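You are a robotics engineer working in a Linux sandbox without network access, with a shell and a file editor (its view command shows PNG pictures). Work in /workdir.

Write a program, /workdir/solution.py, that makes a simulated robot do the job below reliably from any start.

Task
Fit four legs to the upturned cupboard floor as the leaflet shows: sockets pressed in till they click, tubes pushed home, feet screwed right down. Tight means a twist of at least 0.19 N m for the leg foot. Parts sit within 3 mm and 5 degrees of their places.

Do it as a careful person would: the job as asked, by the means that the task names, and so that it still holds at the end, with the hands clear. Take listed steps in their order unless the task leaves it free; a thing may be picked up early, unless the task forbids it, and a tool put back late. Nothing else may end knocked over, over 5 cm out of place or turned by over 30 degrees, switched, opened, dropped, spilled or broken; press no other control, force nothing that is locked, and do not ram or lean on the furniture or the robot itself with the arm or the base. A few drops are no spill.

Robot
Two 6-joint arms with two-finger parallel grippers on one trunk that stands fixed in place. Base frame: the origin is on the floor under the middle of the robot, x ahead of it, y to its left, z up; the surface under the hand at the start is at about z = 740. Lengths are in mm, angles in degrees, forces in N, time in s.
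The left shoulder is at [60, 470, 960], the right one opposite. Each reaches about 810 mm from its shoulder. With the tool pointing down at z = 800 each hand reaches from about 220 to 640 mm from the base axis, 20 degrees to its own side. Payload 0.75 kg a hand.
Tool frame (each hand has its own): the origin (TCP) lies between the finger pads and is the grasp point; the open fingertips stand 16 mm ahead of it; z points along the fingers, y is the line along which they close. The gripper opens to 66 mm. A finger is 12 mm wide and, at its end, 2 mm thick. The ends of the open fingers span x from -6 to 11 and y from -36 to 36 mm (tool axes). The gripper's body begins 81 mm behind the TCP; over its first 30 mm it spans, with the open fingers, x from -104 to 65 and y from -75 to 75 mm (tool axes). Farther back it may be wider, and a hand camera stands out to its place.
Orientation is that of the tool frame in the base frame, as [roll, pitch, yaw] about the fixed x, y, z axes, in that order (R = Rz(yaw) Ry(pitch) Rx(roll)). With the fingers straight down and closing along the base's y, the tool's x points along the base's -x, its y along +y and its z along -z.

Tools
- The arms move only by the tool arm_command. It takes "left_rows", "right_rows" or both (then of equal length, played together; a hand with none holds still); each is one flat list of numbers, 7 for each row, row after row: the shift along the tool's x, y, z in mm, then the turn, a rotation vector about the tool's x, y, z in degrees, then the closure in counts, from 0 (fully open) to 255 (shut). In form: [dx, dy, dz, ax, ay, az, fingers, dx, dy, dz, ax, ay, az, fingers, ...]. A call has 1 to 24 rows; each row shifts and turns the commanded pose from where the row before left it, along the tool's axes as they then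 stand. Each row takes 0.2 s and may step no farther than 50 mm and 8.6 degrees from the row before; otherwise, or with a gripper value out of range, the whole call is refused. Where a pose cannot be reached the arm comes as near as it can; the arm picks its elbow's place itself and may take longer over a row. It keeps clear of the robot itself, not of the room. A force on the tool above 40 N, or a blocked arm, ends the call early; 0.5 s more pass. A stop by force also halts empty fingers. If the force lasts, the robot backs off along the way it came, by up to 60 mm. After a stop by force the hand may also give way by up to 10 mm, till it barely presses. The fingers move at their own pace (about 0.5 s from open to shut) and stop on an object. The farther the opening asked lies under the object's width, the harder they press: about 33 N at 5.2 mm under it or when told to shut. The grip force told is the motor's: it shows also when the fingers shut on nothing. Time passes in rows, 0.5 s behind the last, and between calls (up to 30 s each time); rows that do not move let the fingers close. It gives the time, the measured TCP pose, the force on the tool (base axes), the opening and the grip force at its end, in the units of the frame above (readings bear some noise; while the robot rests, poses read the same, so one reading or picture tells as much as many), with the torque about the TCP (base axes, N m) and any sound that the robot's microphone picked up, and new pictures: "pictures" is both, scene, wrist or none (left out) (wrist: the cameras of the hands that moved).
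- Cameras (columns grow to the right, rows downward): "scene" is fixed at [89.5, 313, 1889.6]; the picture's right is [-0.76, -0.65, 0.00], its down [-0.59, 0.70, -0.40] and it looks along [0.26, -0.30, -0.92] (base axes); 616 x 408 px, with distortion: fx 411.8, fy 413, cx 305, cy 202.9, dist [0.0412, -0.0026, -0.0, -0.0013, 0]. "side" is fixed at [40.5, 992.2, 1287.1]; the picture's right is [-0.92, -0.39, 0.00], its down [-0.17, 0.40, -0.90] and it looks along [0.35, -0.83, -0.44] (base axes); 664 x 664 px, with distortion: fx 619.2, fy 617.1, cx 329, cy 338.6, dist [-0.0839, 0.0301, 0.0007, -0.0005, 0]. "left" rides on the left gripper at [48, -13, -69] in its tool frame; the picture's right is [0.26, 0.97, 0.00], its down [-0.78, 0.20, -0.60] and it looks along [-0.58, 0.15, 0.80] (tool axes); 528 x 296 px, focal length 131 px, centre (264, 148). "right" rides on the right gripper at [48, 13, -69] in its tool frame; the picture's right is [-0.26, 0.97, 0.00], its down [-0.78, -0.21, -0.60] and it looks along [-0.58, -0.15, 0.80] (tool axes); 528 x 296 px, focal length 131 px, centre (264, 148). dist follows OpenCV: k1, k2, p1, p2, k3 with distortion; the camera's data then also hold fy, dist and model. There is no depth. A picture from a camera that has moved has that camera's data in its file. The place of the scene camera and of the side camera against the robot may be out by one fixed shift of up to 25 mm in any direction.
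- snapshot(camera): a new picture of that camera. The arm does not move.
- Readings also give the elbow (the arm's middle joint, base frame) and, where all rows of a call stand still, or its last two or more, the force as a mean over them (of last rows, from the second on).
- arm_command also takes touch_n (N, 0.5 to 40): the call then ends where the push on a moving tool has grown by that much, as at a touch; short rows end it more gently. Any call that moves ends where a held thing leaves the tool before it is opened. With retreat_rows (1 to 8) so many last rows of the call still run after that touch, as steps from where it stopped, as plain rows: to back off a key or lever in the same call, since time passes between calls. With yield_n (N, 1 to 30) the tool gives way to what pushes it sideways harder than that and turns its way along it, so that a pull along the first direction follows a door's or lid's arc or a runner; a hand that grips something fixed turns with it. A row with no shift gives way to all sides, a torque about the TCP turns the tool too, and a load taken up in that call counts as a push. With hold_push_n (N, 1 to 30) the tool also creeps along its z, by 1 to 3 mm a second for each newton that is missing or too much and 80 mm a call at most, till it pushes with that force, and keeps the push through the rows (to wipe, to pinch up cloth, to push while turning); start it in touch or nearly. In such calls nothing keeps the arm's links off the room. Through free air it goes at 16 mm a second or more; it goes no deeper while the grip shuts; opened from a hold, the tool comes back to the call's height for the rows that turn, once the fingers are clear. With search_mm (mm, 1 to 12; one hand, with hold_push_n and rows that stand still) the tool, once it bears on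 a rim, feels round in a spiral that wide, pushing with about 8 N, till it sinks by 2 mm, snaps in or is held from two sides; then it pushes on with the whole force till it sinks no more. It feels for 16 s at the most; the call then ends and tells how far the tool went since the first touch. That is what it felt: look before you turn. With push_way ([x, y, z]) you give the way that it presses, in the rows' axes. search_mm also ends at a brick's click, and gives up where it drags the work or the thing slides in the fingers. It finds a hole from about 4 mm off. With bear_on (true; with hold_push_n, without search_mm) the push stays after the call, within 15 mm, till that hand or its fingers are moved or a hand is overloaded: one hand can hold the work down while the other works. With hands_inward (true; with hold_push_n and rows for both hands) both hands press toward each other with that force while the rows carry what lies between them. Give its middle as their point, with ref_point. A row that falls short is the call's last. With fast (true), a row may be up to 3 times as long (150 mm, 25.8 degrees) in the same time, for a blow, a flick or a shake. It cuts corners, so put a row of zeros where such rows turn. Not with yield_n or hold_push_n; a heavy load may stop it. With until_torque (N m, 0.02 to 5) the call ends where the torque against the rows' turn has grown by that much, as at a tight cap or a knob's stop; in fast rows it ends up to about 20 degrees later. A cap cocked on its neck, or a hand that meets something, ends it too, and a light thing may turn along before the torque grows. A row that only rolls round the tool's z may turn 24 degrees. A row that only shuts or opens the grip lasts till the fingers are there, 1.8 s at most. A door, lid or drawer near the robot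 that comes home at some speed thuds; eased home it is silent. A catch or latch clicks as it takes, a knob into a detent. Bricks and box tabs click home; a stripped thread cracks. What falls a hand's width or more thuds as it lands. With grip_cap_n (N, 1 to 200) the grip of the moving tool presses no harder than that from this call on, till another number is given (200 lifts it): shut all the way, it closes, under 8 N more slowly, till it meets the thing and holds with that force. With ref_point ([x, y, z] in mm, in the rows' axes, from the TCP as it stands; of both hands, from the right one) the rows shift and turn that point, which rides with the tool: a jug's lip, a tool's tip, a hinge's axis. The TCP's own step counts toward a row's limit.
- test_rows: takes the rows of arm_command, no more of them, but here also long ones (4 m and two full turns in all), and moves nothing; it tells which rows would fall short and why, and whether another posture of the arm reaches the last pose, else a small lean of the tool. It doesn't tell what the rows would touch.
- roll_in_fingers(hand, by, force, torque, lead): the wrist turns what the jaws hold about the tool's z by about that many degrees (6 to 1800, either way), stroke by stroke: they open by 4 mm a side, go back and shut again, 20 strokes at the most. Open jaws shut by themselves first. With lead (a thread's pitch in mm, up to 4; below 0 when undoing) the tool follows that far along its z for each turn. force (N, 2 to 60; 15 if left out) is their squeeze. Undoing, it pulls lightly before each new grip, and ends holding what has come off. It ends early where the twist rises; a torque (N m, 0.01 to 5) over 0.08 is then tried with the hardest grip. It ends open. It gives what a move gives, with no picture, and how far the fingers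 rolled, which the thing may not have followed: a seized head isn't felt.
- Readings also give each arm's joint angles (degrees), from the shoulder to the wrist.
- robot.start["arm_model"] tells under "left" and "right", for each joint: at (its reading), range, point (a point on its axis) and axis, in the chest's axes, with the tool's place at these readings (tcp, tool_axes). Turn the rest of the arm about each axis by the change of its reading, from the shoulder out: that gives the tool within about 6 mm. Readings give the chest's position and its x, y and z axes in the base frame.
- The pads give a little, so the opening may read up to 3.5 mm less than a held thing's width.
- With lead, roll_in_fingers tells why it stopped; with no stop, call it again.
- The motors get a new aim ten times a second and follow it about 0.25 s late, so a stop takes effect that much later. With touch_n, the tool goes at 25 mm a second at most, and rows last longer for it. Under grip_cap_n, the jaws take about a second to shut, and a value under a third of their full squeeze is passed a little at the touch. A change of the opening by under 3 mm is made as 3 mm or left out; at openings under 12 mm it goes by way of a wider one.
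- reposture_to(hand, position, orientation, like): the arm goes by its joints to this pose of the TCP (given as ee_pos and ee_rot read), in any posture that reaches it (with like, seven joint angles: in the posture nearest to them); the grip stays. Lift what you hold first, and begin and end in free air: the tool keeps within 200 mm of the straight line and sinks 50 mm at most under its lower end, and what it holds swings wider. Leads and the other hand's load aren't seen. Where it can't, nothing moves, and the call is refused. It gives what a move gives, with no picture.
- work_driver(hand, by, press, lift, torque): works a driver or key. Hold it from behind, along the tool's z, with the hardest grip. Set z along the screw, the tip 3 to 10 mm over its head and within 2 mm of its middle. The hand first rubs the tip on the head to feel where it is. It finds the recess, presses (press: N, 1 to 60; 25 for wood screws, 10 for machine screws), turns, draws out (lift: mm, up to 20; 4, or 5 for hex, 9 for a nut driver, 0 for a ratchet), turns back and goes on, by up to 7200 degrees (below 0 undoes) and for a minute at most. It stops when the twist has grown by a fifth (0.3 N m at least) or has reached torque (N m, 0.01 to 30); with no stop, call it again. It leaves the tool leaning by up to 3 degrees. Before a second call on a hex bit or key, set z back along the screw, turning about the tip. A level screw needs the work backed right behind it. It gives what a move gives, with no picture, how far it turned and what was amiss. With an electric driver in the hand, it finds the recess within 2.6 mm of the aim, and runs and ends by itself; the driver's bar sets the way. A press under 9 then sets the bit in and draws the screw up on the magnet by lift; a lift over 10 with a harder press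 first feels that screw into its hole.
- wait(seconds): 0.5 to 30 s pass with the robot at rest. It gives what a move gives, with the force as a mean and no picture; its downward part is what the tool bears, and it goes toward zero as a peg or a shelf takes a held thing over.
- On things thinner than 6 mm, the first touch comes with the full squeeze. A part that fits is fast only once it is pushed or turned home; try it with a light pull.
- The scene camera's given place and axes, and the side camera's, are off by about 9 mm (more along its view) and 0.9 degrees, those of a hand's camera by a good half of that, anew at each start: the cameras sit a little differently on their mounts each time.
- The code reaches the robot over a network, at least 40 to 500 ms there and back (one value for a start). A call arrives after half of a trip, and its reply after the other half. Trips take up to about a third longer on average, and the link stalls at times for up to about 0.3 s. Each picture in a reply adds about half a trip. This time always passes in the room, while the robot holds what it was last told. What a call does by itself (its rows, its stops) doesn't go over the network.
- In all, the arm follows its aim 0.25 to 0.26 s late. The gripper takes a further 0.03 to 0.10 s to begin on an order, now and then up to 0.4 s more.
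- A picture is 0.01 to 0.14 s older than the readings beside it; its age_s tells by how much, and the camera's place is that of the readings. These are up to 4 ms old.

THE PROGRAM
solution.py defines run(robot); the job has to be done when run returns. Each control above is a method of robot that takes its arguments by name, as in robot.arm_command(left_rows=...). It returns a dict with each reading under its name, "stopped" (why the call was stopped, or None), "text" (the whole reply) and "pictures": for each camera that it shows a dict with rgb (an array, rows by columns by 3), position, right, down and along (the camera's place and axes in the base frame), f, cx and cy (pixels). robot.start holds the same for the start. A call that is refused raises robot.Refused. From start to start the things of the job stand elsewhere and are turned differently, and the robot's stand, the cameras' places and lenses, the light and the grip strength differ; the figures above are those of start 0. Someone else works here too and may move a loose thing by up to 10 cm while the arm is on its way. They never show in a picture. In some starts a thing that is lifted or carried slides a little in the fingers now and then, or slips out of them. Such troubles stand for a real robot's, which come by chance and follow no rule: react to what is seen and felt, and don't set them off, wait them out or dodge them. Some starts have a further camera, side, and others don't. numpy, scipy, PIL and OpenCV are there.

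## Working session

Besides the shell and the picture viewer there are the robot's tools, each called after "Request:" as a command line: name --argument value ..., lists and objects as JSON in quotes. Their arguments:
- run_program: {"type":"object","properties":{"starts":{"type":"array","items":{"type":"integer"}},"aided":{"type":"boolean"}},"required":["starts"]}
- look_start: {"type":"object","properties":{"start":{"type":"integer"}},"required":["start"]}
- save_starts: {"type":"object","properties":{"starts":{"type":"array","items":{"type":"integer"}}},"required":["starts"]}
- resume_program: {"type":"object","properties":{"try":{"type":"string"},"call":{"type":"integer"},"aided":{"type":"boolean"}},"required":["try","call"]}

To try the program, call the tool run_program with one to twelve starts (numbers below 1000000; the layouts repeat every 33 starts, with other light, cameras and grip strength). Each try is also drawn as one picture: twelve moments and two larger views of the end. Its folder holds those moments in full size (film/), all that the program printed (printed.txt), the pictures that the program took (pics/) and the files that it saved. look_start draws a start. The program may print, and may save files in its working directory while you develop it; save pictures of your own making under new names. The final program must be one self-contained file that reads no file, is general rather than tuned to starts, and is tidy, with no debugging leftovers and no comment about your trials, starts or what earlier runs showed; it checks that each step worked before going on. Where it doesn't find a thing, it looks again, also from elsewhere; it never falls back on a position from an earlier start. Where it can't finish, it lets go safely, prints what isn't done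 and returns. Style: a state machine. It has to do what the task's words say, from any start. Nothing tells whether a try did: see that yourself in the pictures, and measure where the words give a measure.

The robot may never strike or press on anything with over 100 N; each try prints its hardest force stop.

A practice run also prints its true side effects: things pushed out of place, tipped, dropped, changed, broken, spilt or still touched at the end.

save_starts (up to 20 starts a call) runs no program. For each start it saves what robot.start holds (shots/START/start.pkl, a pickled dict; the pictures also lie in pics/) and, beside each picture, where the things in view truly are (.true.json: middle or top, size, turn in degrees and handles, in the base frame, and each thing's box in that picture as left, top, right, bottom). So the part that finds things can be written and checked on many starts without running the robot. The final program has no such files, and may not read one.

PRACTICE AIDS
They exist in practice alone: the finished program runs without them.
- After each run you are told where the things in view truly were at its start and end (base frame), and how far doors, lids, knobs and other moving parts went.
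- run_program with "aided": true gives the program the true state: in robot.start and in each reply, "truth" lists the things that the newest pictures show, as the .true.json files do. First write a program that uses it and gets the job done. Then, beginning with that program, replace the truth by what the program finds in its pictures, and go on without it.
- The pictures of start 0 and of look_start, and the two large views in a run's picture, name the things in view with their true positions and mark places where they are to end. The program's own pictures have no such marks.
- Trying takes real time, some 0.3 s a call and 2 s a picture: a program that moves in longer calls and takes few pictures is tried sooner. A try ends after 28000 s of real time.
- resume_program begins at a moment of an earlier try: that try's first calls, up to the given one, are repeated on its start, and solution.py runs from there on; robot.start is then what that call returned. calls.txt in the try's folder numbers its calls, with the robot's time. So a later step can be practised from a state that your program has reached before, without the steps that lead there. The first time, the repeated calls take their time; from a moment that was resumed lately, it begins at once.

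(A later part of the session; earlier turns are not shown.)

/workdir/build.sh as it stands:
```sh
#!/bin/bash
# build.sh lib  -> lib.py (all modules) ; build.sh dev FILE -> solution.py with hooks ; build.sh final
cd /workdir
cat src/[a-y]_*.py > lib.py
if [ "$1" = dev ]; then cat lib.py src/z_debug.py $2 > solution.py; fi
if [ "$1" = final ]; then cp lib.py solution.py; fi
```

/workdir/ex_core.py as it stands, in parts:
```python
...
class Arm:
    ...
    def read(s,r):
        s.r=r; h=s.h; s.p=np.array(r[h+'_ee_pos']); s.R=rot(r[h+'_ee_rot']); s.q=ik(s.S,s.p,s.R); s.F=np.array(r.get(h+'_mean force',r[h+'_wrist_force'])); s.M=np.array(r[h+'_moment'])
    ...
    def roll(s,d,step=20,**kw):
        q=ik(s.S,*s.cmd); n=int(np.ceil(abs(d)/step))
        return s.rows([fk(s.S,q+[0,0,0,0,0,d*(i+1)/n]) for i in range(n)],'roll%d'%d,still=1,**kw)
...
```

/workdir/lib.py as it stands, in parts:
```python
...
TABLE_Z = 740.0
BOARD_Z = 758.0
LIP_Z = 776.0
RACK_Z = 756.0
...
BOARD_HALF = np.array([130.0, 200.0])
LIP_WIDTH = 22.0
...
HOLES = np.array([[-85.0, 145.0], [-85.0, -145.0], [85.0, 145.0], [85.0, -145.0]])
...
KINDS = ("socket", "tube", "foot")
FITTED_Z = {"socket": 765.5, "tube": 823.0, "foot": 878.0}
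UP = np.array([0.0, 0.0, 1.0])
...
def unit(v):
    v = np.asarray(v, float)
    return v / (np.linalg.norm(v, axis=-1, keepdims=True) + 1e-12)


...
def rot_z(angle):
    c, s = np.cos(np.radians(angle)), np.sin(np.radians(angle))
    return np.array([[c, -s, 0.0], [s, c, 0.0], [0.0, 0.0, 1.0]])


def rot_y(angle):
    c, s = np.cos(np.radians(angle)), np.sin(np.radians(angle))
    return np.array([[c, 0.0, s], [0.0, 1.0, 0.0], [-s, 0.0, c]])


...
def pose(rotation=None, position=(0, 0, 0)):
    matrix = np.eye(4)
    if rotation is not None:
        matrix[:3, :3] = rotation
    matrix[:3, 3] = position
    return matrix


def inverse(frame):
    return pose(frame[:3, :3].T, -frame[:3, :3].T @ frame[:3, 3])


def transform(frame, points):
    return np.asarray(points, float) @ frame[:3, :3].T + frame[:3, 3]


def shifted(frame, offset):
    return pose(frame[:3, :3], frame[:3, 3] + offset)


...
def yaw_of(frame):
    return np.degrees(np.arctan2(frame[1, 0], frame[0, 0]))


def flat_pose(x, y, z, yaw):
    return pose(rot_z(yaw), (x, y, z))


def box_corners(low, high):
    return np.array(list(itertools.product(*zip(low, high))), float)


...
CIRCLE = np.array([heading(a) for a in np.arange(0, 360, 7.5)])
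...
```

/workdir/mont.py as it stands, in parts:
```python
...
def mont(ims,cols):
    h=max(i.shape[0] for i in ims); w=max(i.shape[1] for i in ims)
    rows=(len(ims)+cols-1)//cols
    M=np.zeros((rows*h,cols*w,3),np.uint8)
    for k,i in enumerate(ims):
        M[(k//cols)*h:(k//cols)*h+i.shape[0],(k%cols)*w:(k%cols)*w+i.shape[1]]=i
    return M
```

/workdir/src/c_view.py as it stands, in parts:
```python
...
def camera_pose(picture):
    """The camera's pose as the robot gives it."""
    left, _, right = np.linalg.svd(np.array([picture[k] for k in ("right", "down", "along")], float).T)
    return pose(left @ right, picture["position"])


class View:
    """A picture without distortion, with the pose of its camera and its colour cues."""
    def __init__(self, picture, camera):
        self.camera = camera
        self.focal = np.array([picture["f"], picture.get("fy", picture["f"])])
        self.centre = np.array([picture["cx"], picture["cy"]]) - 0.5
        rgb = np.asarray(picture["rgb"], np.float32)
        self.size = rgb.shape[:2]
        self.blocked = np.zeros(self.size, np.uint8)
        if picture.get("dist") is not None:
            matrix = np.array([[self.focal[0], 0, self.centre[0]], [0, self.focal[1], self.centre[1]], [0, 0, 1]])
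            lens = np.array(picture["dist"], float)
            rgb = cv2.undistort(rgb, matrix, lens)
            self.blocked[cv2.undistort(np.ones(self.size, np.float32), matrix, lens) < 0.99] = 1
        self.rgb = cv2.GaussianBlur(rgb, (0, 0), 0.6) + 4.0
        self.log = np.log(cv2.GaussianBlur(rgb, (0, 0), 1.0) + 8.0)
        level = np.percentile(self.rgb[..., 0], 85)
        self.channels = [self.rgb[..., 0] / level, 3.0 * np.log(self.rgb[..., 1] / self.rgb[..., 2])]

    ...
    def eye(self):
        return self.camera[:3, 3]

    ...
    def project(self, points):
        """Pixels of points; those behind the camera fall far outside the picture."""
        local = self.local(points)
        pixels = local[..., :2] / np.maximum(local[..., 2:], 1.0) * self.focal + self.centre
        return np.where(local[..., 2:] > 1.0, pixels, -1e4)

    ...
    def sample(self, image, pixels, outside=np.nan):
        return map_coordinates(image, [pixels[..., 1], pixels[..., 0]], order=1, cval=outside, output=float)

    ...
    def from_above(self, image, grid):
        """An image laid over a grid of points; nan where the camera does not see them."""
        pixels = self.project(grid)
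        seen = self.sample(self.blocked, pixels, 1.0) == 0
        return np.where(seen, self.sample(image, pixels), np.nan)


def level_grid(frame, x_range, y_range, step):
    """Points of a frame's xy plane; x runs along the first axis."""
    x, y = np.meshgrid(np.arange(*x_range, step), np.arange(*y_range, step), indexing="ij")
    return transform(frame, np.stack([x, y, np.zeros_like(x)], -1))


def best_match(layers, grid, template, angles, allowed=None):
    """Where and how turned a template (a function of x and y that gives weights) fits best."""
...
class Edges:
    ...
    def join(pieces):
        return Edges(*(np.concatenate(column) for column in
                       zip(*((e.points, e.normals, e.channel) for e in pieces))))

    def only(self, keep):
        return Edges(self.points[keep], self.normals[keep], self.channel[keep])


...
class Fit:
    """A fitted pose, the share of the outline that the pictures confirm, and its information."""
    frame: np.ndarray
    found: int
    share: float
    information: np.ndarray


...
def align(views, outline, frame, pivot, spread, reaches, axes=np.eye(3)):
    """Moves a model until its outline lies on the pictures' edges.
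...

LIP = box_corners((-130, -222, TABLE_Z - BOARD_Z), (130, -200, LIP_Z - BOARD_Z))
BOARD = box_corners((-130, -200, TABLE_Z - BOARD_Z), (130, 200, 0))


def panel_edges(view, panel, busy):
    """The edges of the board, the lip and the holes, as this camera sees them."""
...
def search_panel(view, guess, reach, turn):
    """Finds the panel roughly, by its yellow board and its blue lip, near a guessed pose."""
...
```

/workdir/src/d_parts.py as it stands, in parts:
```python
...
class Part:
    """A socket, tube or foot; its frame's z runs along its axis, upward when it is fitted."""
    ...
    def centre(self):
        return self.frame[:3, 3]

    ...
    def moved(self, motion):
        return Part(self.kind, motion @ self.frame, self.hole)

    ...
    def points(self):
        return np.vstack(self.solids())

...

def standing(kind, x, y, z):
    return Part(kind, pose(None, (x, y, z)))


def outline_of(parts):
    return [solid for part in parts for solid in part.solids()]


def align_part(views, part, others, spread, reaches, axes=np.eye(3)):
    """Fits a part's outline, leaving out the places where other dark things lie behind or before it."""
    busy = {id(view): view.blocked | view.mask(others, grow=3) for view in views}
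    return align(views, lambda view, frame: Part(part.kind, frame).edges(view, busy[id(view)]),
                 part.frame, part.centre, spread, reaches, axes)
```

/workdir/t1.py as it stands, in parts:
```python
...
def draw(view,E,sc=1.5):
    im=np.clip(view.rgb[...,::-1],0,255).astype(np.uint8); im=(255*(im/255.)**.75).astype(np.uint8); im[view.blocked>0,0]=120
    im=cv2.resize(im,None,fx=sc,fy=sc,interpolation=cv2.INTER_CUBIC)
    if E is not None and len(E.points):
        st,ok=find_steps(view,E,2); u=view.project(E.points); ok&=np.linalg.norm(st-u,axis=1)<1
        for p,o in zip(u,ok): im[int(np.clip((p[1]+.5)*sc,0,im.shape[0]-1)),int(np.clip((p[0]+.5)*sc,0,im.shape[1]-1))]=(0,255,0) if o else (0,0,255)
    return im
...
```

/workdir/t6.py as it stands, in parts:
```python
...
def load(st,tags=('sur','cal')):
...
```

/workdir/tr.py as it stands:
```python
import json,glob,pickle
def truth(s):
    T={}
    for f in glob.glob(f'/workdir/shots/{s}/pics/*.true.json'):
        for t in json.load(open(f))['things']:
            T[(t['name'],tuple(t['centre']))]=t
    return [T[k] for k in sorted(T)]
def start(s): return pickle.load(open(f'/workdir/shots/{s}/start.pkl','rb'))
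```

View /workdir/v/a.png

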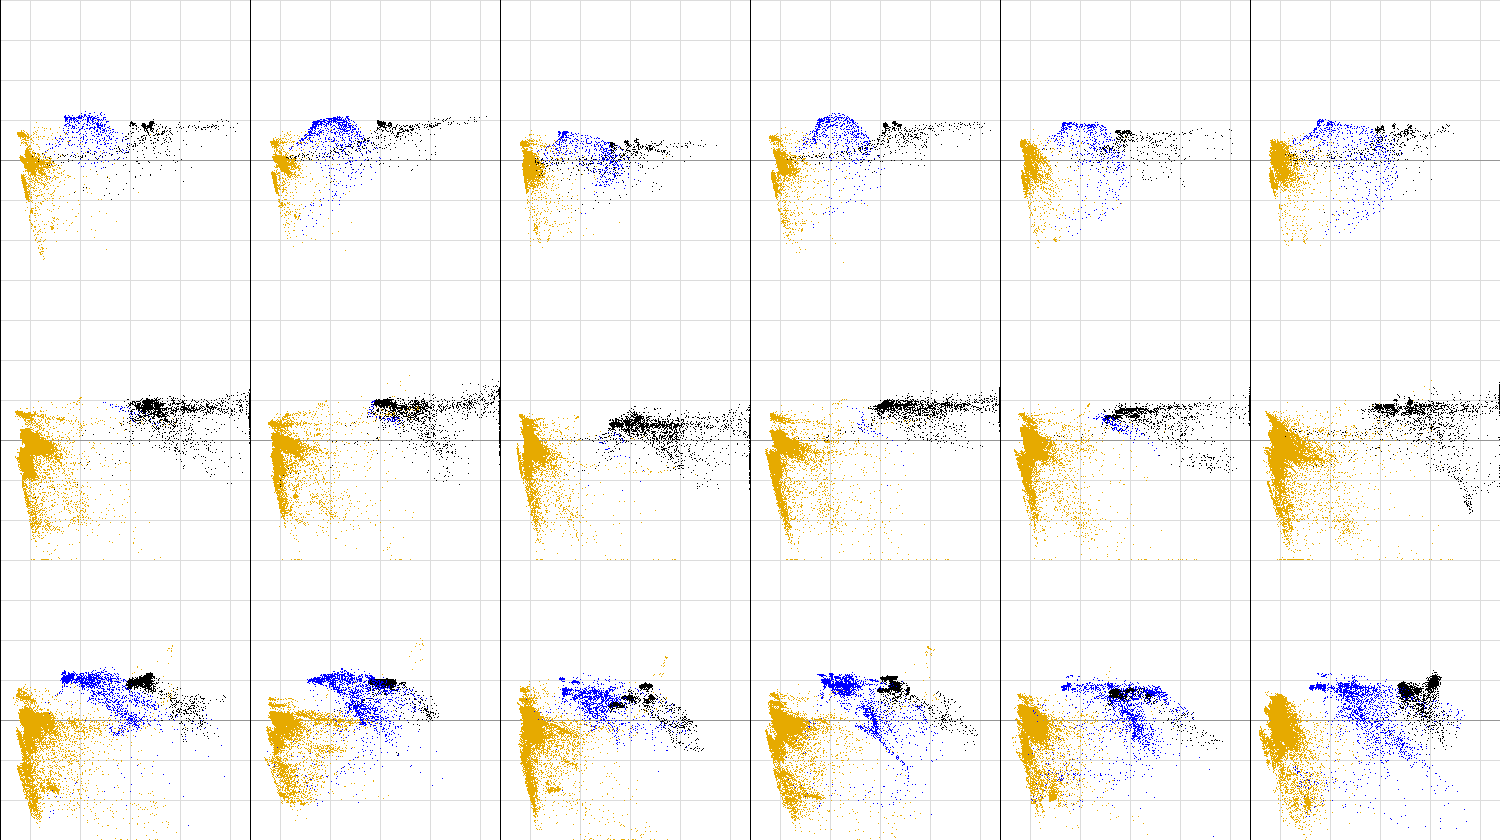

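```bash
cd /workdir; python3 - <<'E'
s=open('src/d_parts.py').read()
a=s.index('def standing(')
s=s[:a]+'''def standing(kind, x, y, z):
    return Part(kind, pose(None, (x, y, z)))


def resting(kind, tilt, direction, place):
    """A part that is tilted towards a direction and has its lowest point at the place's height."""
    part = Part(kind, pose(rot_z(direction) @ rot_y(tilt)))
    return Part(kind, shifted(part.frame, place - UP * part.points()[:, 2].min()))


def outline_of(things):
    return [solid for thing in things for solid in thing.solids()]


def align_part(views, part, others, spread, reaches, axes=np.eye(3), floor=-np.inf):
    """Fits a part's outline, leaving out what is sunk in a floor or has other dark things by it."""
    busy = {id(view): view.blocked | view.mask(others, grow=3) for view in views}

    def outline(view, frame):
        edges = Part(part.kind, frame).edges(view, busy[id(view)])
        return edges.only(edges.points[:, 2] > floor - 3)

    return align(views, outline, part.frame, part.centre, spread, reaches, axes)


# ---------------------------------------------------------------------------------------------
# What is known of the table and the things on it
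# ---------------------------------------------------------------------------------------------

@dataclass(eq=False)
class Box:
    """A block between two corners in a frame."""
    frame: np.ndarray
    low: np.ndarray
    high: np.ndarray

    def solids(self, margin=0.0):
        return [transform(self.frame, box_corners(np.subtract(self.low, margin), np.add(self.high, margin)))]

    def distance(self, points):
        local = transform(inverse(self.frame), points)
        beyond = np.maximum(self.low - local, local - self.high)
        return np.linalg.norm(np.maximum(beyond, 0), axis=-1) + np.minimum(beyond.max(-1), 0)

    def lies_under(self, points, margin=0.0):
        local = transform(inverse(self.frame), points)
        return np.maximum(self.low - local, local - self.high)[..., :2].max(-1) < margin


def board_of(panel):
    return Box(panel, (*-BOARD_HALF, TABLE_Z - BOARD_Z), (*BOARD_HALF, 0.0))


def lip_of(panel):
    x, y = BOARD_HALF
    return Box(panel, (-x, -y - LIP_WIDTH, TABLE_Z - BOARD_Z), (x, -y, LIP_Z - BOARD_Z))


@dataclass
class World:
    """The panel's pose, the table's outline, the fixed things, and the loose and fitted parts."""
    panel: np.ndarray
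    table: np.ndarray
    racks: list = field(default_factory=list)
    leaflets: list = field(default_factory=list)
    loose: list = field(default_factory=list)
    legs: list = field(default_factory=lambda: [[] for _ in HOLES])

    def hole(self, index, z=BOARD_Z):
        return transform(self.panel, (*HOLES[index], z - BOARD_Z))

    def fitted(self):
        return [standing(kind, *self.hole(index, FITTED_Z[kind]))
                for index, leg in enumerate(self.legs) for kind in leg]

    def blocks(self):
        return [board_of(self.panel), lip_of(self.panel)] + self.racks + self.leaflets

    def parts(self, but=None):
        return self.fitted() + [part for part in self.loose if part is not but]

    def inside_table(self, points):
        """How far points are inside the table's outline."""
        along = unit(np.roll(self.table, -1, 0) - self.table)
        inward = np.cross(UP, along)
        return np.min(np.asarray(points) @ inward.T - np.sum(inward * self.table, 1), axis=-1)

    def floor(self, point):
        """The height of the surface under a point."""
        if board_of(self.panel).lies_under(point):
            return BOARD_Z
        return RACK_Z if any(rack.lies_under(point) for rack in self.racks) else TABLE_Z
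'''
s=s.replace('''    frame: np.ndarray
    hole: int = None
''','''    frame: np.ndarray
''').replace("Part(self.kind, motion @ self.frame, self.hole)","Part(self.kind, motion @ self.frame)")
open('src/d_parts.py','w').write(s)
s=open('src/c_view.py').read()
s=s.replace('''LIP = box_corners((-130, -222, TABLE_Z - BOARD_Z), (130, -200, LIP_Z - BOARD_Z))
BOARD = box_corners((-130, -200, TABLE_Z - BOARD_Z), (130, 200, 0))


''','')
s=s.replace('''        self.blocked = np.zeros(self.size, np.uint8)
''','''        self.blocked = np.zeros(self.size, np.uint8)
''')
open('src/c_view.py','w').write(s)
E
cat > src/f_survey.py <<'E'


# ---------------------------------------------------------------------------------------------
# Mapping the table
# ---------------------------------------------------------------------------------------------

RACK_HALF = np.array([165.0, 27.0])
TABLE_TRIM = 10.0
LEAFLET_HALF_WIDTH, LEAFLET_LENGTH, LEAFLET_LEAN = 210.0, 328.0, 36.0


def find_panel(view):
    """The panel's Fit in a fixed camera's picture; the camera's own error is still in it."""
    rough = search_panel(view, flat_pose(450, 0, BOARD_Z, 0), 300, 30)
    return align([view], lambda v, frame: panel_edges(v, frame, v.blocked), rough, rough[:3, 3],
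                 (1, 1, 5, 20, 20, 15), (4, 3, 2, 2))


def levelled(frame):
    return flat_pose(frame[0, 3], frame[1, 3], BOARD_Z, yaw_of(frame))


def coolness(view, panel):
    """How much bluer than the table top around the panel each pixel is."""
    warmth = view.log[..., 0] - view.log[..., 2]
    grid = level_grid(shifted(panel, UP * (TABLE_Z - BOARD_Z)), (-130, 130), (-560, 560), 10.0)
    beside = np.abs(transform(inverse(panel), grid)[..., 1]) > 350
    return np.nanmedian(view.from_above(warmth, grid)[beside]) - warmth


def find_table(view, panel):
    """The outline of the table: the stretch of its colour in which the panel lies."""
    grid = level_grid(shifted(panel, UP * (TABLE_Z - BOARD_Z)), (-400, 600), (-800, 800), 4.0)
    cool = view.from_above(cv2.GaussianBlur(coolness(view, panel), (0, 0), 0.8), grid)
    on_panel = board_of(panel).lies_under(grid, 20)
    alike = ((cool > -0.3) & (cool < 0.08) | on_panel).astype(np.uint8)
    _, labels = cv2.connectedComponents(cv2.morphologyEx(alike, cv2.MORPH_OPEN, np.ones((9, 9), np.uint8)))
    top = grid[labels == np.median(labels[on_panel])][:, :2].astype(np.float32)
    hull = cv2.approxPolyDP(cv2.convexHull(top), 4.0, True)[:, 0]
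    return np.c_[hull, np.full(len(hull), TABLE_Z)]


def find_racks(view, world):
    """The two wooden strips that hold parts."""
    def template(x, y):
        def within(margin):
            return (np.abs(x) < RACK_HALF[0] + margin) & (np.abs(y) < RACK_HALF[1] + margin)
        return [1.0 * within(0) - 1.0 * (within(15) & ~within(0))]

    grid = level_grid(shifted(world.panel, UP * (RACK_Z - BOARD_Z)), (-300, 400), (-600, 600), 3.0)
    wood = np.clip((view.from_above(coolness(view, world.panel), grid) + 0.15) / -0.1, -1, 1)
    red = view.from_above(view.log[..., 0], grid)
    wood[(red < np.nanpercentile(red, 70) - 0.6) | (world.inside_table(grid) < 5)] = 0
    racks = []
    for _ in range(2):
        for block in [board_of(world.panel), lip_of(world.panel)] + racks:
            wood[block.lies_under(grid, 8)] = -1
        score, middle, angle = best_match([wood], grid, template, (-4, -2, 0, 2, 4))
        if score > 6000:
            frame = pose(world.panel[:3, :3] @ rot_z(angle), middle)
            racks.append(Box(frame, (*-RACK_HALF, TABLE_Z - RACK_Z), (*RACK_HALF, 0.0)))
    return racks


def find_leaflets(view, world):
    """The leaflet, a white sheet that leans back on its stand; a list of one or none."""
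    white = np.clip((coolness(view, world.panel) - 0.05) / 0.04, -1, 1)
    across, up = np.meshgrid(np.arange(-232.5, 233, 15), np.arange(-22.5, LEAFLET_LENGTH, 15))
    inside = (np.abs(across) < LEAFLET_HALF_WIDTH) & (up > 0)
    weights = np.where(inside, 1 / inside.sum(), -1 / (~inside).sum()).ravel()
    sheet = np.stack([np.zeros_like(up), across, up], -1).reshape(-1, 3)
    feet = level_grid(shifted(world.panel, UP * (TABLE_Z - BOARD_Z)), (140, 400), (-400, 400), 10.0).reshape(-1, 3)
    best = (0.4, None)
    for yaw in np.arange(-24, 25, 3) + yaw_of(world.panel):
        rotation = rot_z(yaw) @ rot_y(LEAFLET_LEAN)
        scores = view.sample(white, view.project(feet[:, None] + sheet @ rotation.T), 0.0) @ weights
        if scores.max() > best[0]:
            best = (scores.max(), pose(rotation, feet[np.argmax(scores)]))
    if best[1] is None:
        return []
    return [Box(best[1], (0.0, -LEAFLET_HALF_WIDTH, 0.0), (10.0, LEAFLET_HALF_WIDTH, LEAFLET_LENGTH))]


def map_table(view, panel):
    world = World(panel, find_table(view, panel))
    world.racks = find_racks(view, world)
    world.leaflets = find_leaflets(view, world)
    return world


# ---------------------------------------------------------------------------------------------
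# Finding loose parts
# ---------------------------------------------------------------------------------------------

# The ways in which a part can rest: kind, tilt, number of directions tried, and how readily it is believed.
RESTING = [("socket", 0, 1, 1.0), ("socket", 30, 8, 0.98), ("socket", 111, 8, 0.9), ("socket", 180, 1, 0.9),
           ("tube", 0, 1, 1.0), ("tube", 90, 24, 0.9), ("tube", 180, 1, 0.9),
           ("foot", 0, 1, 1.0), ("foot", 78, 8, 0.9), ("foot", 180, 1, 0.9)]
NEARBY = level_grid(pose(), (-45, 46), (-45, 46), 1.5).reshape(-1, 3)


def darkness(view, plain):
    """How much darker each pixel is than the smooth brightness of the plain surfaces."""
    y, x = (np.indices(view.size) - view.centre[::-1, None, None]) / view.size[1]
    basis = np.stack([np.ones_like(x), x, y, x * x + y * y, (x * x + y * y) ** 2], -1)
    terms, red = basis[plain][::7], view.log[..., 0][plain][::7]
    bright = red >= np.percentile(red, 35)
    for _ in range(5):
        weights = np.linalg.solve(terms[bright].T @ terms[bright] + np.diag([0, 1, 1, 0.03, 0.03]),
                                  terms[bright].T @ red[bright])
        bright = red - terms @ weights > -0.15
    return basis @ weights - view.log[..., 0]


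def part_evidence(view, world):
    """For each kind, how much each pixel speaks for (+) or against (-) a part; 0 where it cannot tell."""
    board, lip = board_of(world.panel), lip_of(world.panel)
    wood = view.mask(outline_of([board] + world.racks), grow=2) > 0
    hidden = (view.blocked | view.mask(outline_of([lip] + world.fitted()), grow=2)) > 0
    top = (view.mask([world.table] + board.solids()) > 0) & (view.mask(outline_of(world.leaflets)) == 0)
    if np.sum(top & ~hidden & ~wood) < 300:
        return {kind: np.zeros(view.size, np.float32) for kind in KINDS}
    dark = darkness(view, top & ~hidden)
    warmth = view.log[..., 0] - view.log[..., 2]
    cool = np.median(warmth[top & ~hidden & ~wood & (dark < np.percentile(dark[top & ~hidden & ~wood], 50) + 0.1)]) - warmth
    evidence = np.clip((dark + 2 * np.clip(cool, -0.25, 0.2) - 0.55) / 0.15, -2, 1)
    grey, black = (np.where(hidden, 0, np.where(top, e, np.minimum(e, 0.2) / 2)).astype(np.float32)
                   for e in (evidence * np.where(dark > 1.4, 0.3, 1), np.minimum(evidence, (dark - 0.6) / 0.2).clip(-2)))
    return {"socket": black, "foot": black, "tube": grey}


class Finder:
    """Explains the dark patches in some pictures by parts, one after the other."""

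    def __init__(self, views, world):
        self.views, self.world = views, world
        self.evidence = [part_evidence(view, world) for view in views]

    def silhouette(self, view, part):
        floor = self.world.floor(part.centre)
        return view.mask([np.maximum(solid, (-np.inf, -np.inf, floor)) for solid in part.solids()])

    def pixel_area(self, view, point):
        local = view.local((*point[:2], LIP_Z))
        return max(local[2], 1.0) ** 3 / np.linalg.norm(local) / view.focal[0] ** 2

    def score(self, part, seed):
        """The area (mm^2) that the part explains."""
        return np.mean([cv2.sumElems(evidence[part.kind] * self.silhouette(view, part))[0] * self.pixel_area(view, seed)
                        for view, evidence in zip(self.views, self.evidence)])

    def slide(self, part, reach):
        """Moves a part over its floor to where it covers most evidence."""
        offsets = NEARBY[np.linalg.norm(NEARBY, axis=1) <= reach]
        scores = -np.linalg.norm(offsets, axis=1)
        for view, evidence in zip(self.views, self.evidence):
            mask = self.silhouette(view, part)
            x, y, width, height = cv2.boundingRect(mask)
            if not width:
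                continue
            shifts = np.clip(view.project(part.centre + offsets) - view.project(part.centre), -60, 60)
            pad = int(np.abs(shifts).max()) + 2
            window = np.pad(evidence[part.kind], pad)[y:y + height + 2 * pad, x:x + width + 2 * pad]
            match = cv2.matchTemplate(window, mask[y:y + height, x:x + width].astype(np.float32), cv2.TM_CCORR)
            scores = scores + view.sample(match, shifts + pad) * self.pixel_area(view, part.centre)
        return Part(part.kind, shifted(part.frame, offsets[np.argmax(scores)]))

    def guesses(self, seed):
        """Parts in all resting poses at the seed, each with the weight that it gets."""
        floor = self.world.floor(seed)
        for kind, tilt, count, belief in RESTING:
            sunk = floor == RACK_Z and tilt == 0 and kind != "foot"
            for direction in np.arange(count) * 360 / count:
                yield resting(kind, tilt, direction, np.array([*seed[:2], TABLE_Z if sunk else floor])), belief
        for part in self.world.loose:
            if np.linalg.norm((part.centre - seed)[:2]) < 45:
                yield part, 1.03

    def explain(self, seed, refine):
        """The part that best explains the patch at the seed, and the area that it explains."""
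        guesses = [(self.slide(part, 45 if part.kind == "tube" else 20), belief) for part, belief in self.guesses(seed)]
        guesses = sorted(guesses, key=lambda guess: -guess[1] * self.score(guess[0], seed))[:6]
        results = []
        for part, belief in guesses:
            part = self.slide(part, 10)
            if refine:
                tilt = 8.0 if 10 < part.tilt < 170 else 2.0
                fit = align_part(self.views, part, lip_of(self.world.panel).solids(), (tilt, tilt, tilt, 5, 5, 2),
                                 (5, 4, 3, 2), floor=self.world.floor(part.centre))
                part, belief = Part(part.kind, fit.frame), belief * (0.8 + 0.2 * fit.share)
            results.append((belief * self.score(part, seed), part))
        area, part = max(results, key=lambda result: result[0])
        return part, area

    def erase(self, part):
        for view, evidence in zip(self.views, self.evidence):
            taken = view.mask(part.solids(), grow=1) > 0
            for layer in evidence.values():
                layer[taken] = np.minimum(layer[taken], 0)

    def parts(self, middle, radius, refine):
        """All loose parts within a radius."""
        grid = level_grid(pose(None, (*middle[:2], LIP_Z - 5)), (-radius, radius), (-radius, radius), 3.0)
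        untried = (np.linalg.norm((grid - middle)[..., :2], axis=-1) < radius) & (self.world.inside_table(grid) > -25)
        found = []
        while len(found) < 16:
            layers = [view.sample(np.maximum(e["tube"], e["foot"]), view.project(grid), 0.0)
                      for view, e in zip(self.views, self.evidence)]
            strength = np.where(untried, cv2.GaussianBlur(np.mean(layers, 0).clip(-0.5), (0, 0), 3.5), 0)
            if strength.max() < 0.3:
                break
            seed = grid[np.unravel_index(np.argmax(strength), strength.shape)]
            part, area = self.explain(seed, refine)
            if area > 700 and all(other.distance(part.centre) > 8 for other in found):
                found.append(part)
                self.erase(part)
                untried &= part.distance(grid) > 0
            else:
                untried &= np.linalg.norm(grid - seed, axis=-1) > 20
        return found
E
./build.sh lib; cat > t8.py <<'E'
from t6 import *
def overlay(v,W,parts,sc=1.5):
    im=draw(v,None,sc)
    def poly(pts,col):
        m=v.mask(pts); c,_=cv2.findContours(cv2.resize(m,None,fx=sc,fy=sc,interpolation=0),cv2.RETR_EXTERNAL,cv2.CHAIN_APPROX_NONE); cv2.drawContours(im,c,-1,col,1)
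    poly([W.table],(255,0,0))
    for b in W.blocks(): poly(b.solids(),(255,0,255))
    for p in parts: poly(p.solids(),{'socket':(0,255,0),'tube':(0,0,255),'foot':(0,255,255)}[p.kind])
    return im
def compare(found,parts):
    o=[]
    for p in parts:
        f=min(found,key=lambda f:np.linalg.norm((f.centre-p.centre)[:2])) if found else p; d=np.linalg.norm((f.centre-p.centre)[:2])
        o.append('%s%d>%s%d:%.0f'%(p.kind[0],p.true_tilt,f.kind[0],f.tilt,d) if d<40 else p.kind[0]+' MISSED')
    return ' '.join(o)+' n=%d'%len(found)
if __name__=='__main__':
    ims=[]; WS={}
    for st in (3,4,8,9,12,15):
        s,L,V,parts,P=load(st,())
        p=[l for l in L if l and l[1]=='scene'][0][4]['pictures']['scene']; v=View(p,camera_pose(p)); t0=time.time()
        f=find_panel(v); v.camera=P@inverse(f.frame)@v.camera
        W=map_table(v,P); t1=time.time(); found=Finder([v],W).parts(P[:3,3],700,False); W.loose=found; WS[st]=W
        print(st,'%.1f %.1f'%(t1-t0,time.time()-t1),'front',W.table[:,0].min()-P[0,3],[(r.frame[:2,3]-P[:2,3]).round() for r in W.racks+W.leaflets]); print('  ',compare(found,parts))
        ims.append(overlay(v,W,found,1))
    cv2.imwrite('v/a.png',mont(ims,3)); pickle.dump(WS,open('ws24.pkl','wb'))
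E
python3 t8.py
```

```text
3 5.3 3.8 front -328.0 [array([  6., 270.]), array([   9., -303.]), array([230.,  40.])]
   t0>t0:5 t0>t0:3 t MISSED t MISSED s29>s110:5 f0>s30:2 s0>s0:4 f0>s30:5 s0>s110:12 f0>s30:7 s29>s30:9 f0>s30:4 n=16
4 5.3 3.0 front -360.0 [array([  9., 270.]), array([   6., -291.]), array([190.,  80.])]
   t MISSED t MISSED t MISSED t MISSED s0>s30:5 f0>s30:8 s0>s110:4 f0>t0:13 s30>s110:3 f0>s30:2 s0>s30:12 f0>s30:4 n=16
8 5.2 3.6 front -196.0 [array([  9., 267.]), array([  12., -297.]), array([240.,  20.])]
   t MISSED t MISSED t MISSED t MISSED s29>s110:12 f0>s110:11 s0>t0:15 f0>t0:14 s0>t0:16 f0>s30:3 s0>s30:11 f0>s110:3 n=11
9 5.4 3.4 front -400.0 [array([  9., 270.]), array([  12., -294.]), array([200.,   0.])]
   t MISSED t MISSED t MISSED t MISSED s0>s30:7 f0>s30:4 s30>s30:5 f0>s30:4 s0>s30:8 f0>s30:6 s0>s0:7 f0>s30:5 n=16
12 4.6 3.4 front -316.0 [array([  9., 270.]), array([   9., -294.]), array([240., -30.])]
   t MISSED t MISSED t MISSED t MISSED s34>s30:2 f0>s30:4 s0>s30:7 f0>s30:2 s6>s30:5 f0>s30:6 s0>s30:8 f0>s30:5 n=16
15 4.6 4.0 front -180.0 [array([  9., 270.]), array([   9., -294.]), array([250.,  60.])]
   t MISSED t MISSED t MISSED t0>t0:13 s0>s30:9 f0>s30:9 s0>s110:9 f0>t0:18 s29>s110:12 f0>s30:3 s0>s30:7 f0>s30:2 n=15
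```

View /workdir/v/a.png

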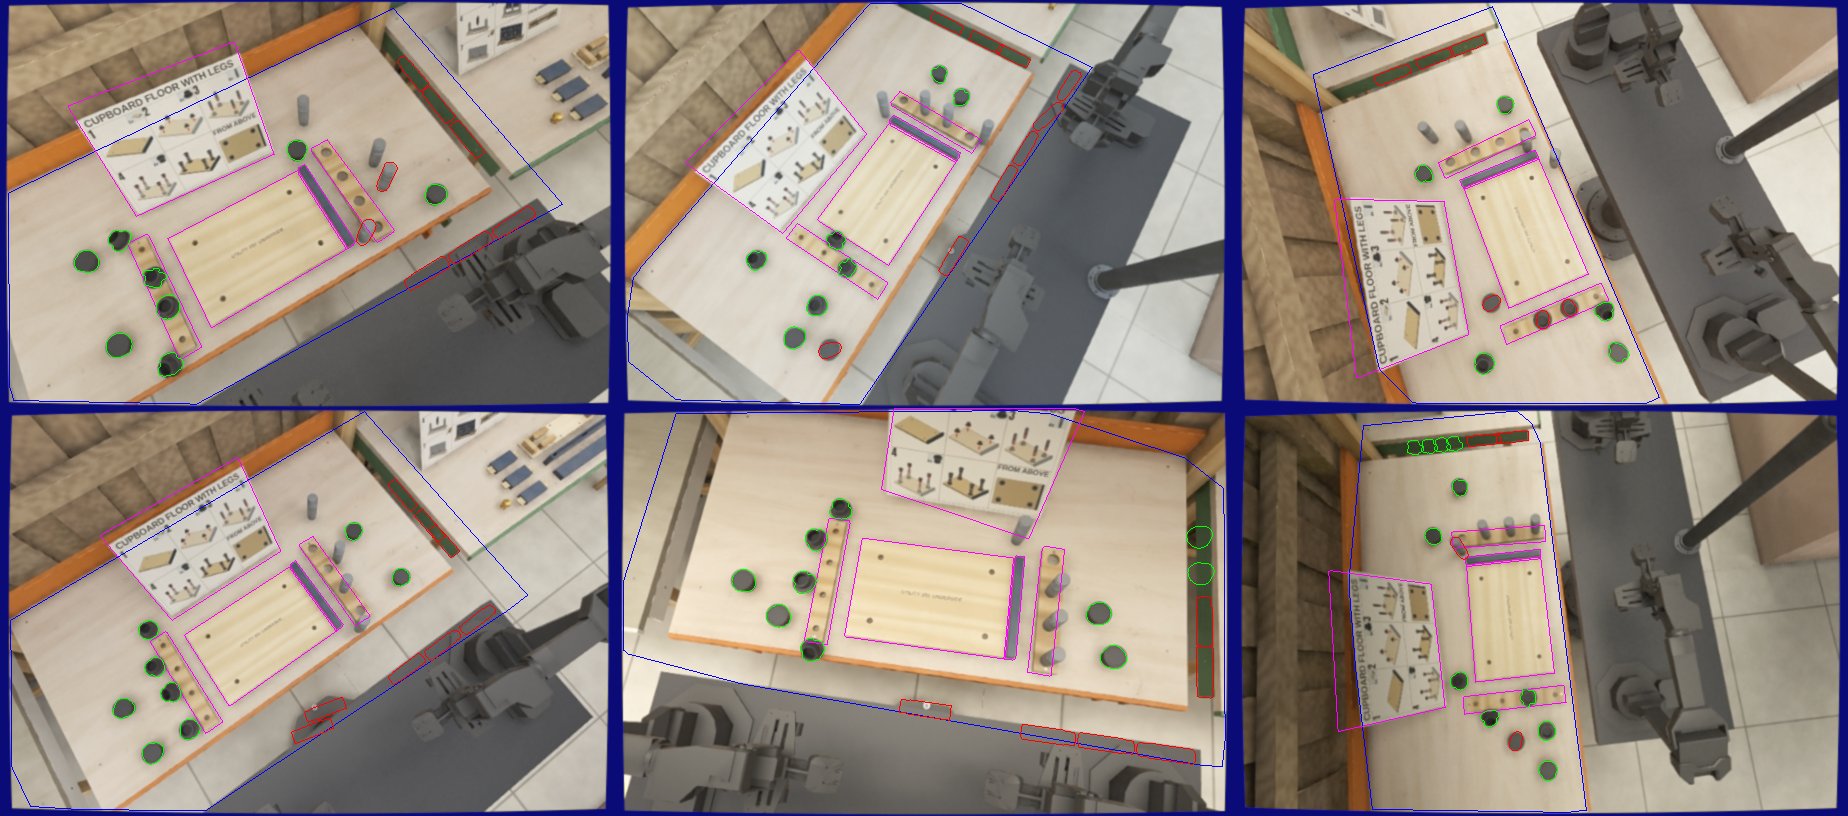

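```bash
cd /workdir; cat > t9.py <<'E'
from t8 import *
for st in (3,4,8,9,12,15):
    s,L,V,parts,P=load(st,())
    p=[l for l in L if l and l[1]=='scene'][0][4]['pictures']['scene']; v=View(p,camera_pose(p)); f=find_panel(v); v.camera=P@inverse(f.frame)@v.camera
    g=level_grid(shifted(P,(0,0,-18)),(-260,560),(-800,800),4.); im=np.stack([v.from_above(v.log[...,k],g) for k in range(3)],-1); c=np.stack([im[...,0],im[...,0]-im[...,1],im[...,1]-im[...,2]],-1)
    ref=np.nanmedian(c[30:100,60:340].reshape(-1,3)[np.tile(abs(np.arange(60,340)-200)>90,70)],0)
    px=np.nanmedian(c[:,60:340],1)-ref; py=np.nanmedian(c[25:150],0)-ref
    f=lambda a:' '.join('%3d'%(100*x) if x==x else '  .' for x in a)
    print(st,'x',f(px[8:26,0]),'|',f(px[8:26,1]))
    for k in range(3): print('   y-',f(py[20:44:2,k]),' y+',f(py[344:380:2,k]))
E
python3 t9.py 2>/dev/null; python3 -c "
from tr import *
for s in range(33):
  T=truth(s); c=[t for t in T if 'panel' in t['name']][0]['centre']
  print([(s,t['centre'][0]-c[0],t['centre'][1]-c[1]-11,t['yaw']) for t in T if 'leaf' in t['name']],end='')"
```

```text
3 x -26 -27 -28 -29 -30 -30 -30 -30 -27 -13  -6  -7  -2   0   0   0   0   0 |  -2  -2  -1  -1  -1  -1   1  11  34  44  43  29  10   1   0   0   0   0
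   y- -72 -130 -143 -145 -147 -136 -99 -84 -42  -2  -1  -1  y+   6   6   6   7   7   7   7   8 -11 -24 -22 -23 -38   .   .   .   .   .
   y-  -4 -26 -34 -35 -34 -21  -1   7   3   0   1   1  y+   0  -1  -1   0   0  -1  -1  -1  -2  -3  -3  -3  -1   .   .   .   .   .
   y-  12  26  27  27  27  25  15  12   4   0   0   0  y+  -1  -1  -1  -1  -1  -1  -1  -2  -2  -2  -2  -3  -1   .   .   .   .   .
4 x -23 -24 -24 -25 -26 -25 -25 -24 -21 -15  -7  -4  -1   2   2   1   1   1 |  -2  -2  -2  -2  -2  -2   0   5  18  31  34  27  13   4   0   0   0   0
   y- -57 -101 -138 -147 -149 -150 -150 -121 -43  -5  -2  -2  y+   6   6   6   6   6   6   6   4 -25 -32 -33 -33 -36 -33 -29 -28 -40 -42
   y-   0 -14 -32 -37 -37 -38 -35 -20  -4   0   0   0  y+   0   0   0   0   0   0   0   0  -2  -3  -3  -3  -3  -3  -2  -2  -1   0
   y-   9  18  27  28  28  28  28  20   5   0   0   0  y+   0   0   0   0   0   0   0   0   0   0   0   0   0  -1  -2  -2   0   6
8 x -14 -14 -14 -13 -13 -15 -14 -13 -10  -7  -5  -3   0   3   2   1   0   1 |  -2  -1  -1  -1  -1  -1   0   4  16  26  27  21   9   2   0   0   0   0
   y- -43 -80 -130 -139 -142 -144 -139 -94 -58 -14   0   0  y+   0  -1  -1  -4   .   .   .   .   .   .   .   .   .   .   .   .   .   .
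   y-   7  -1 -21 -28 -28 -27 -21  -6   3   1   0   0  y+   0   0   0   0   .   .   .   .   .   .   .   .   .   .   .   .   .   .
   y-  12  19  33  33  33  33  31  20  10   2   0   0  y+   0   0   0   0   .   .   .   .   .   .   .   .   .   .   .   .   .   .
9 x -13 -13 -13 -14 -15 -15 -15 -14 -12 -10  -5  -4   0   3   2   2   1   1 |  -2  -2  -2  -2  -2  -1   0   5  18  32  37  29  14   4   0   0   0   0
   y- -70 -123 -148 -150 -151 -140 -102 -88 -59  -6   3   3  y+   0   0   0   0   0   0   0   0 -34 -54 -56 -46 -34 -32 -29 -28 -52 -58
   y-   1 -17 -29 -30 -29 -16  -1   7   4   0   0   0  y+   0   0   0   0   0   0   0   0   0  -1  -1  -1  -1  -2  -2  -2   0   2
   y-  11  23  28  28  28  23  14  11   5   0   0   0  y+   0   0   0   0   0   0   0   0   0  -1   0  -2  -2  -3  -3  -3   2   6
12 x -26 -28 -30 -31 -33 -34 -35 -36 -29  -9   0  -1   4   7   6   6   6   5 |   0   0   0   0   0   0   1   9  28  37  36  24   8   0   0   0   0   0
   y- -78 -151 -163 -162 -162 -147 -103 -100 -81  -8  -3  -3  y+   4   4   3   3   4   4   3   3 -13 -71 -78 -58 -48 -46 -46 -45 -58 -82
   y-   1 -25 -29 -29 -29 -14   6   8   6   0   0   0  y+   0   0   0   0   0   0   0   0   0   2   2   1   2   2   2   1   2   6
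   y-  14  31  31  31  31  27  14  13  11   0   0   0  y+   0   0   0   0   0   0   0   0   0   5   4   2   2   2   1   1   4  11
15 x -38 -38 -38 -39 -39 -38 -37 -32 -22 -12  -4   1   7  10  10   9   9   8 |   0   0  -1   0   0   0   1   8  19  29  30  21  10   3   0   0   0   0
   y- -64 -103 -148 -155 -156 -157 -141 -91 -51  -9   5   5  y+  -4  -4  -2  -2  -2   0   1 -23   .   .   .   .   .   .   .   .   .   .
   y-   7  -3 -21 -26 -26 -25 -15  -4   1   0   0   0  y+   0   0   0   0   0   0   0   0   .   .   .   .   .   .   .   .   .   .
   y-  14  23  33  33  32  33  28  13   5   0   0   0  y+   1   1   0   0   0   0  -1  -1   .   .   .   .   .   .   .   .   .   .
[][(1, 290.0, -51.0, -100.0)][][][][][][(7, 297.0, -82.0, -91.0)][][][][][][][][][][][(18, 319.0, 19.0, -99.0)][][(20, 338.0, -100.0, -78.0)][][][][(24, 309.0, -93.0, -80.0)][][][][][][][][]
```

```bash
cd /workdir; python3 - <<'E'
s=open('src/f_survey.py').read()
a=s.index('def find_table('); b=s.index('def find_racks(')
s=s[:a]+'''def find_table(view, panel):
    """The corners of the table top: from the panel outwards, where its colour first changes."""
    def extent(frame):
        grid = level_grid(frame, (0, 900), (-250, 250), 4.0)
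        colours = np.ma.masked_invalid(np.stack([view.from_above(view.log[..., k], grid) for k in range(3)], -1))
        profile = np.ma.median(colours, axis=1).filled(-9.0)
        steps = np.abs(profile[3:] - profile[:-3]).max(1)
        first = np.argmax(np.r_[steps, 1.0] > 0.15)
        return 4.0 * (first + np.argmax(np.r_[steps, 1.0][first:first + 4]) + 1.5)

    top = shifted(panel, UP * (TABLE_Z - BOARD_Z))
    left, right = (side * (380 + extent(top @ flat_pose(90, side * 380, 0, side * 90))) for side in (1, -1))
    front = -np.median([110 + extent(top @ flat_pose(-110, y, 0, 180)) for y in (right + 180, left - 180)])
    back = 250 + max(extent(top @ flat_pose(250, y, 0, 0)) for y in (right + 180, left - 180))
    return transform(top, [(front, right, 0), (back, right, 0), (back, left, 0), (front, left, 0)])


'''+s[b:]
s=s.replace('''    across, up = np.meshgrid(np.arange(-232.5, 233, 15), np.arange(-22.5, LEAFLET_LENGTH, 15))
    inside = (np.abs(across) < LEAFLET_HALF_WIDTH) & (up > 0)
    weights = np.where(inside, 1 / inside.sum(), -1 / (~inside).sum()).ravel()
    sheet = np.stack([np.zeros_like(up), across, up], -1).reshape(-1, 3)
''','''    across, up = np.meshgrid(np.arange(-232.5, 233, 15), np.arange(-22.5, 200, 15))
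    depth = np.minimum(LEAFLET_HALF_WIDTH - np.abs(across), up)
    sheet, inside = np.stack([np.zeros_like(up), across, up], -1)[depth < 25], depth[depth < 25] > 0
    weights = np.where(inside, 1 / inside.sum(), -1 / (~inside).sum())
''')
s=s.replace('''    def guesses(self, seed):''','''    def looks_right(self, part):
        """A weight that is lower where a flat end looks hollow or a hollow end looks flat."""
        weight = 1.0
        for view in self.views:
            facing = part.axis @ unit(view.eye - part.centre) * (1 if part.kind == "socket" else -1)
            if part.kind != "tube" and abs(facing) > 0.6 and (part.kind == "foot" or facing > 0):
                end = np.vstack([CIRCLE * radius for radius in (4, 8, 12, 16)]) + UP * 20.5 * np.sign(
                    part.axis @ (view.eye - part.centre))
                shades = view.from_above(view.log[..., 1], transform(part.frame, end))
                if np.isfinite(shades).all():
                    hollow = np.subtract(*np.percentile(shades, (75, 5))) > 0.13
                    weight *= 1.0 if hollow == (facing > 0) else 0.85
        return weight

    def guesses(self, seed):''')
s=s.replace('''        guesses = sorted(guesses, key=lambda guess: -guess[1] * self.score(guess[0], seed))[:6]
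        results = []
        for part, belief in guesses:''','''        guesses.sort(key=lambda guess: -guess[1] * self.looks_right(guess[0]) * self.score(guess[0], seed))
        results = []
        for part, belief in guesses[:6]:''')
s=s.replace("results.append((belief * self.score(part, seed), part))","results.append((belief * self.looks_right(part) * self.score(part, seed), part))")
open('src/f_survey.py','w').write(s)
E
./build.sh lib; sed -i "s/'front',W.table\[:,0\].min()-P\[0,3\]/'table',(W.table[[0,2],:2]-P[:2,3]).ravel()/" t8.py; python3 t8.py
```

```text
3 2.2 2.9 table [-182. -658.  500.  638.] [array([  6., 270.]), array([   9., -303.]), array([230.,  40.])]
   t0>t0:5 t0>t0:3 t0>t0:2 t0>t0:3 s29>s30:5 f0>f0:4 s0>s0:4 f0>f0:9 s0>s110:12 f0>f0:1 s29>s30:9 f0>f0:3 n=12
4 1.9 3.6 table [-182. -658.  500.  638.] [array([  9., 270.]), array([   6., -291.]), array([200.,  80.])]
   t MISSED t MISSED t MISSED t0>t0:9 s0>s30:5 f0>s110:9 s0>s110:4 f0>t0:13 s30>s110:3 f0>s30:4 s0>s30:12 f0>s30:4 n=9
8 1.8 2.9 table [-182. -654.  508.  598.] [array([  9., 267.]), array([  12., -297.]), array([250.,  10.])]
   t MISSED t MISSED t MISSED t MISSED s29>s110:12 f0>s110:11 s0>t0:15 f0>t0:14 s0>t0:16 f0>s110:5 s0>s30:11 f0>s110:3 n=8
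9 1.9 3.2 table [-182. -654.  504.  638.] [array([  9., 270.]), array([  12., -294.]), array([220.,   0.])]
   t0>t0:5 t MISSED t MISSED t0>t0:5 s0>s30:7 f0>f0:7 s30>s30:5 f0>s110:7 s0>s30:8 f0>s30:3 s0>s0:7 f0>s110:1 n=10
12 1.9 3.6 table [-184. -654.  504.  642.] [array([  9., 270.]), array([   9., -294.]), array([270., -50.])]
   t MISSED t MISSED t MISSED t0>t179:4 s34>s30:2 f0>s110:2 s0>s30:7 f0>s30:2 s6>s30:5 f0>s110:1 s0>s30:8 f0>s30:3 n=9
15 2.0 3.2 table [-182. -654.  492.  630.] [array([  9., 270.]), array([   9., -294.]), array([250.,  60.])]
   t MISSED t MISSED t MISSED t0>t0:13 s0>t0:18 f0>s110:12 s0>s110:9 f0>t0:18 s29>s110:12 f0>s30:2 s0>s30:7 f0>s30:2 n=9
```

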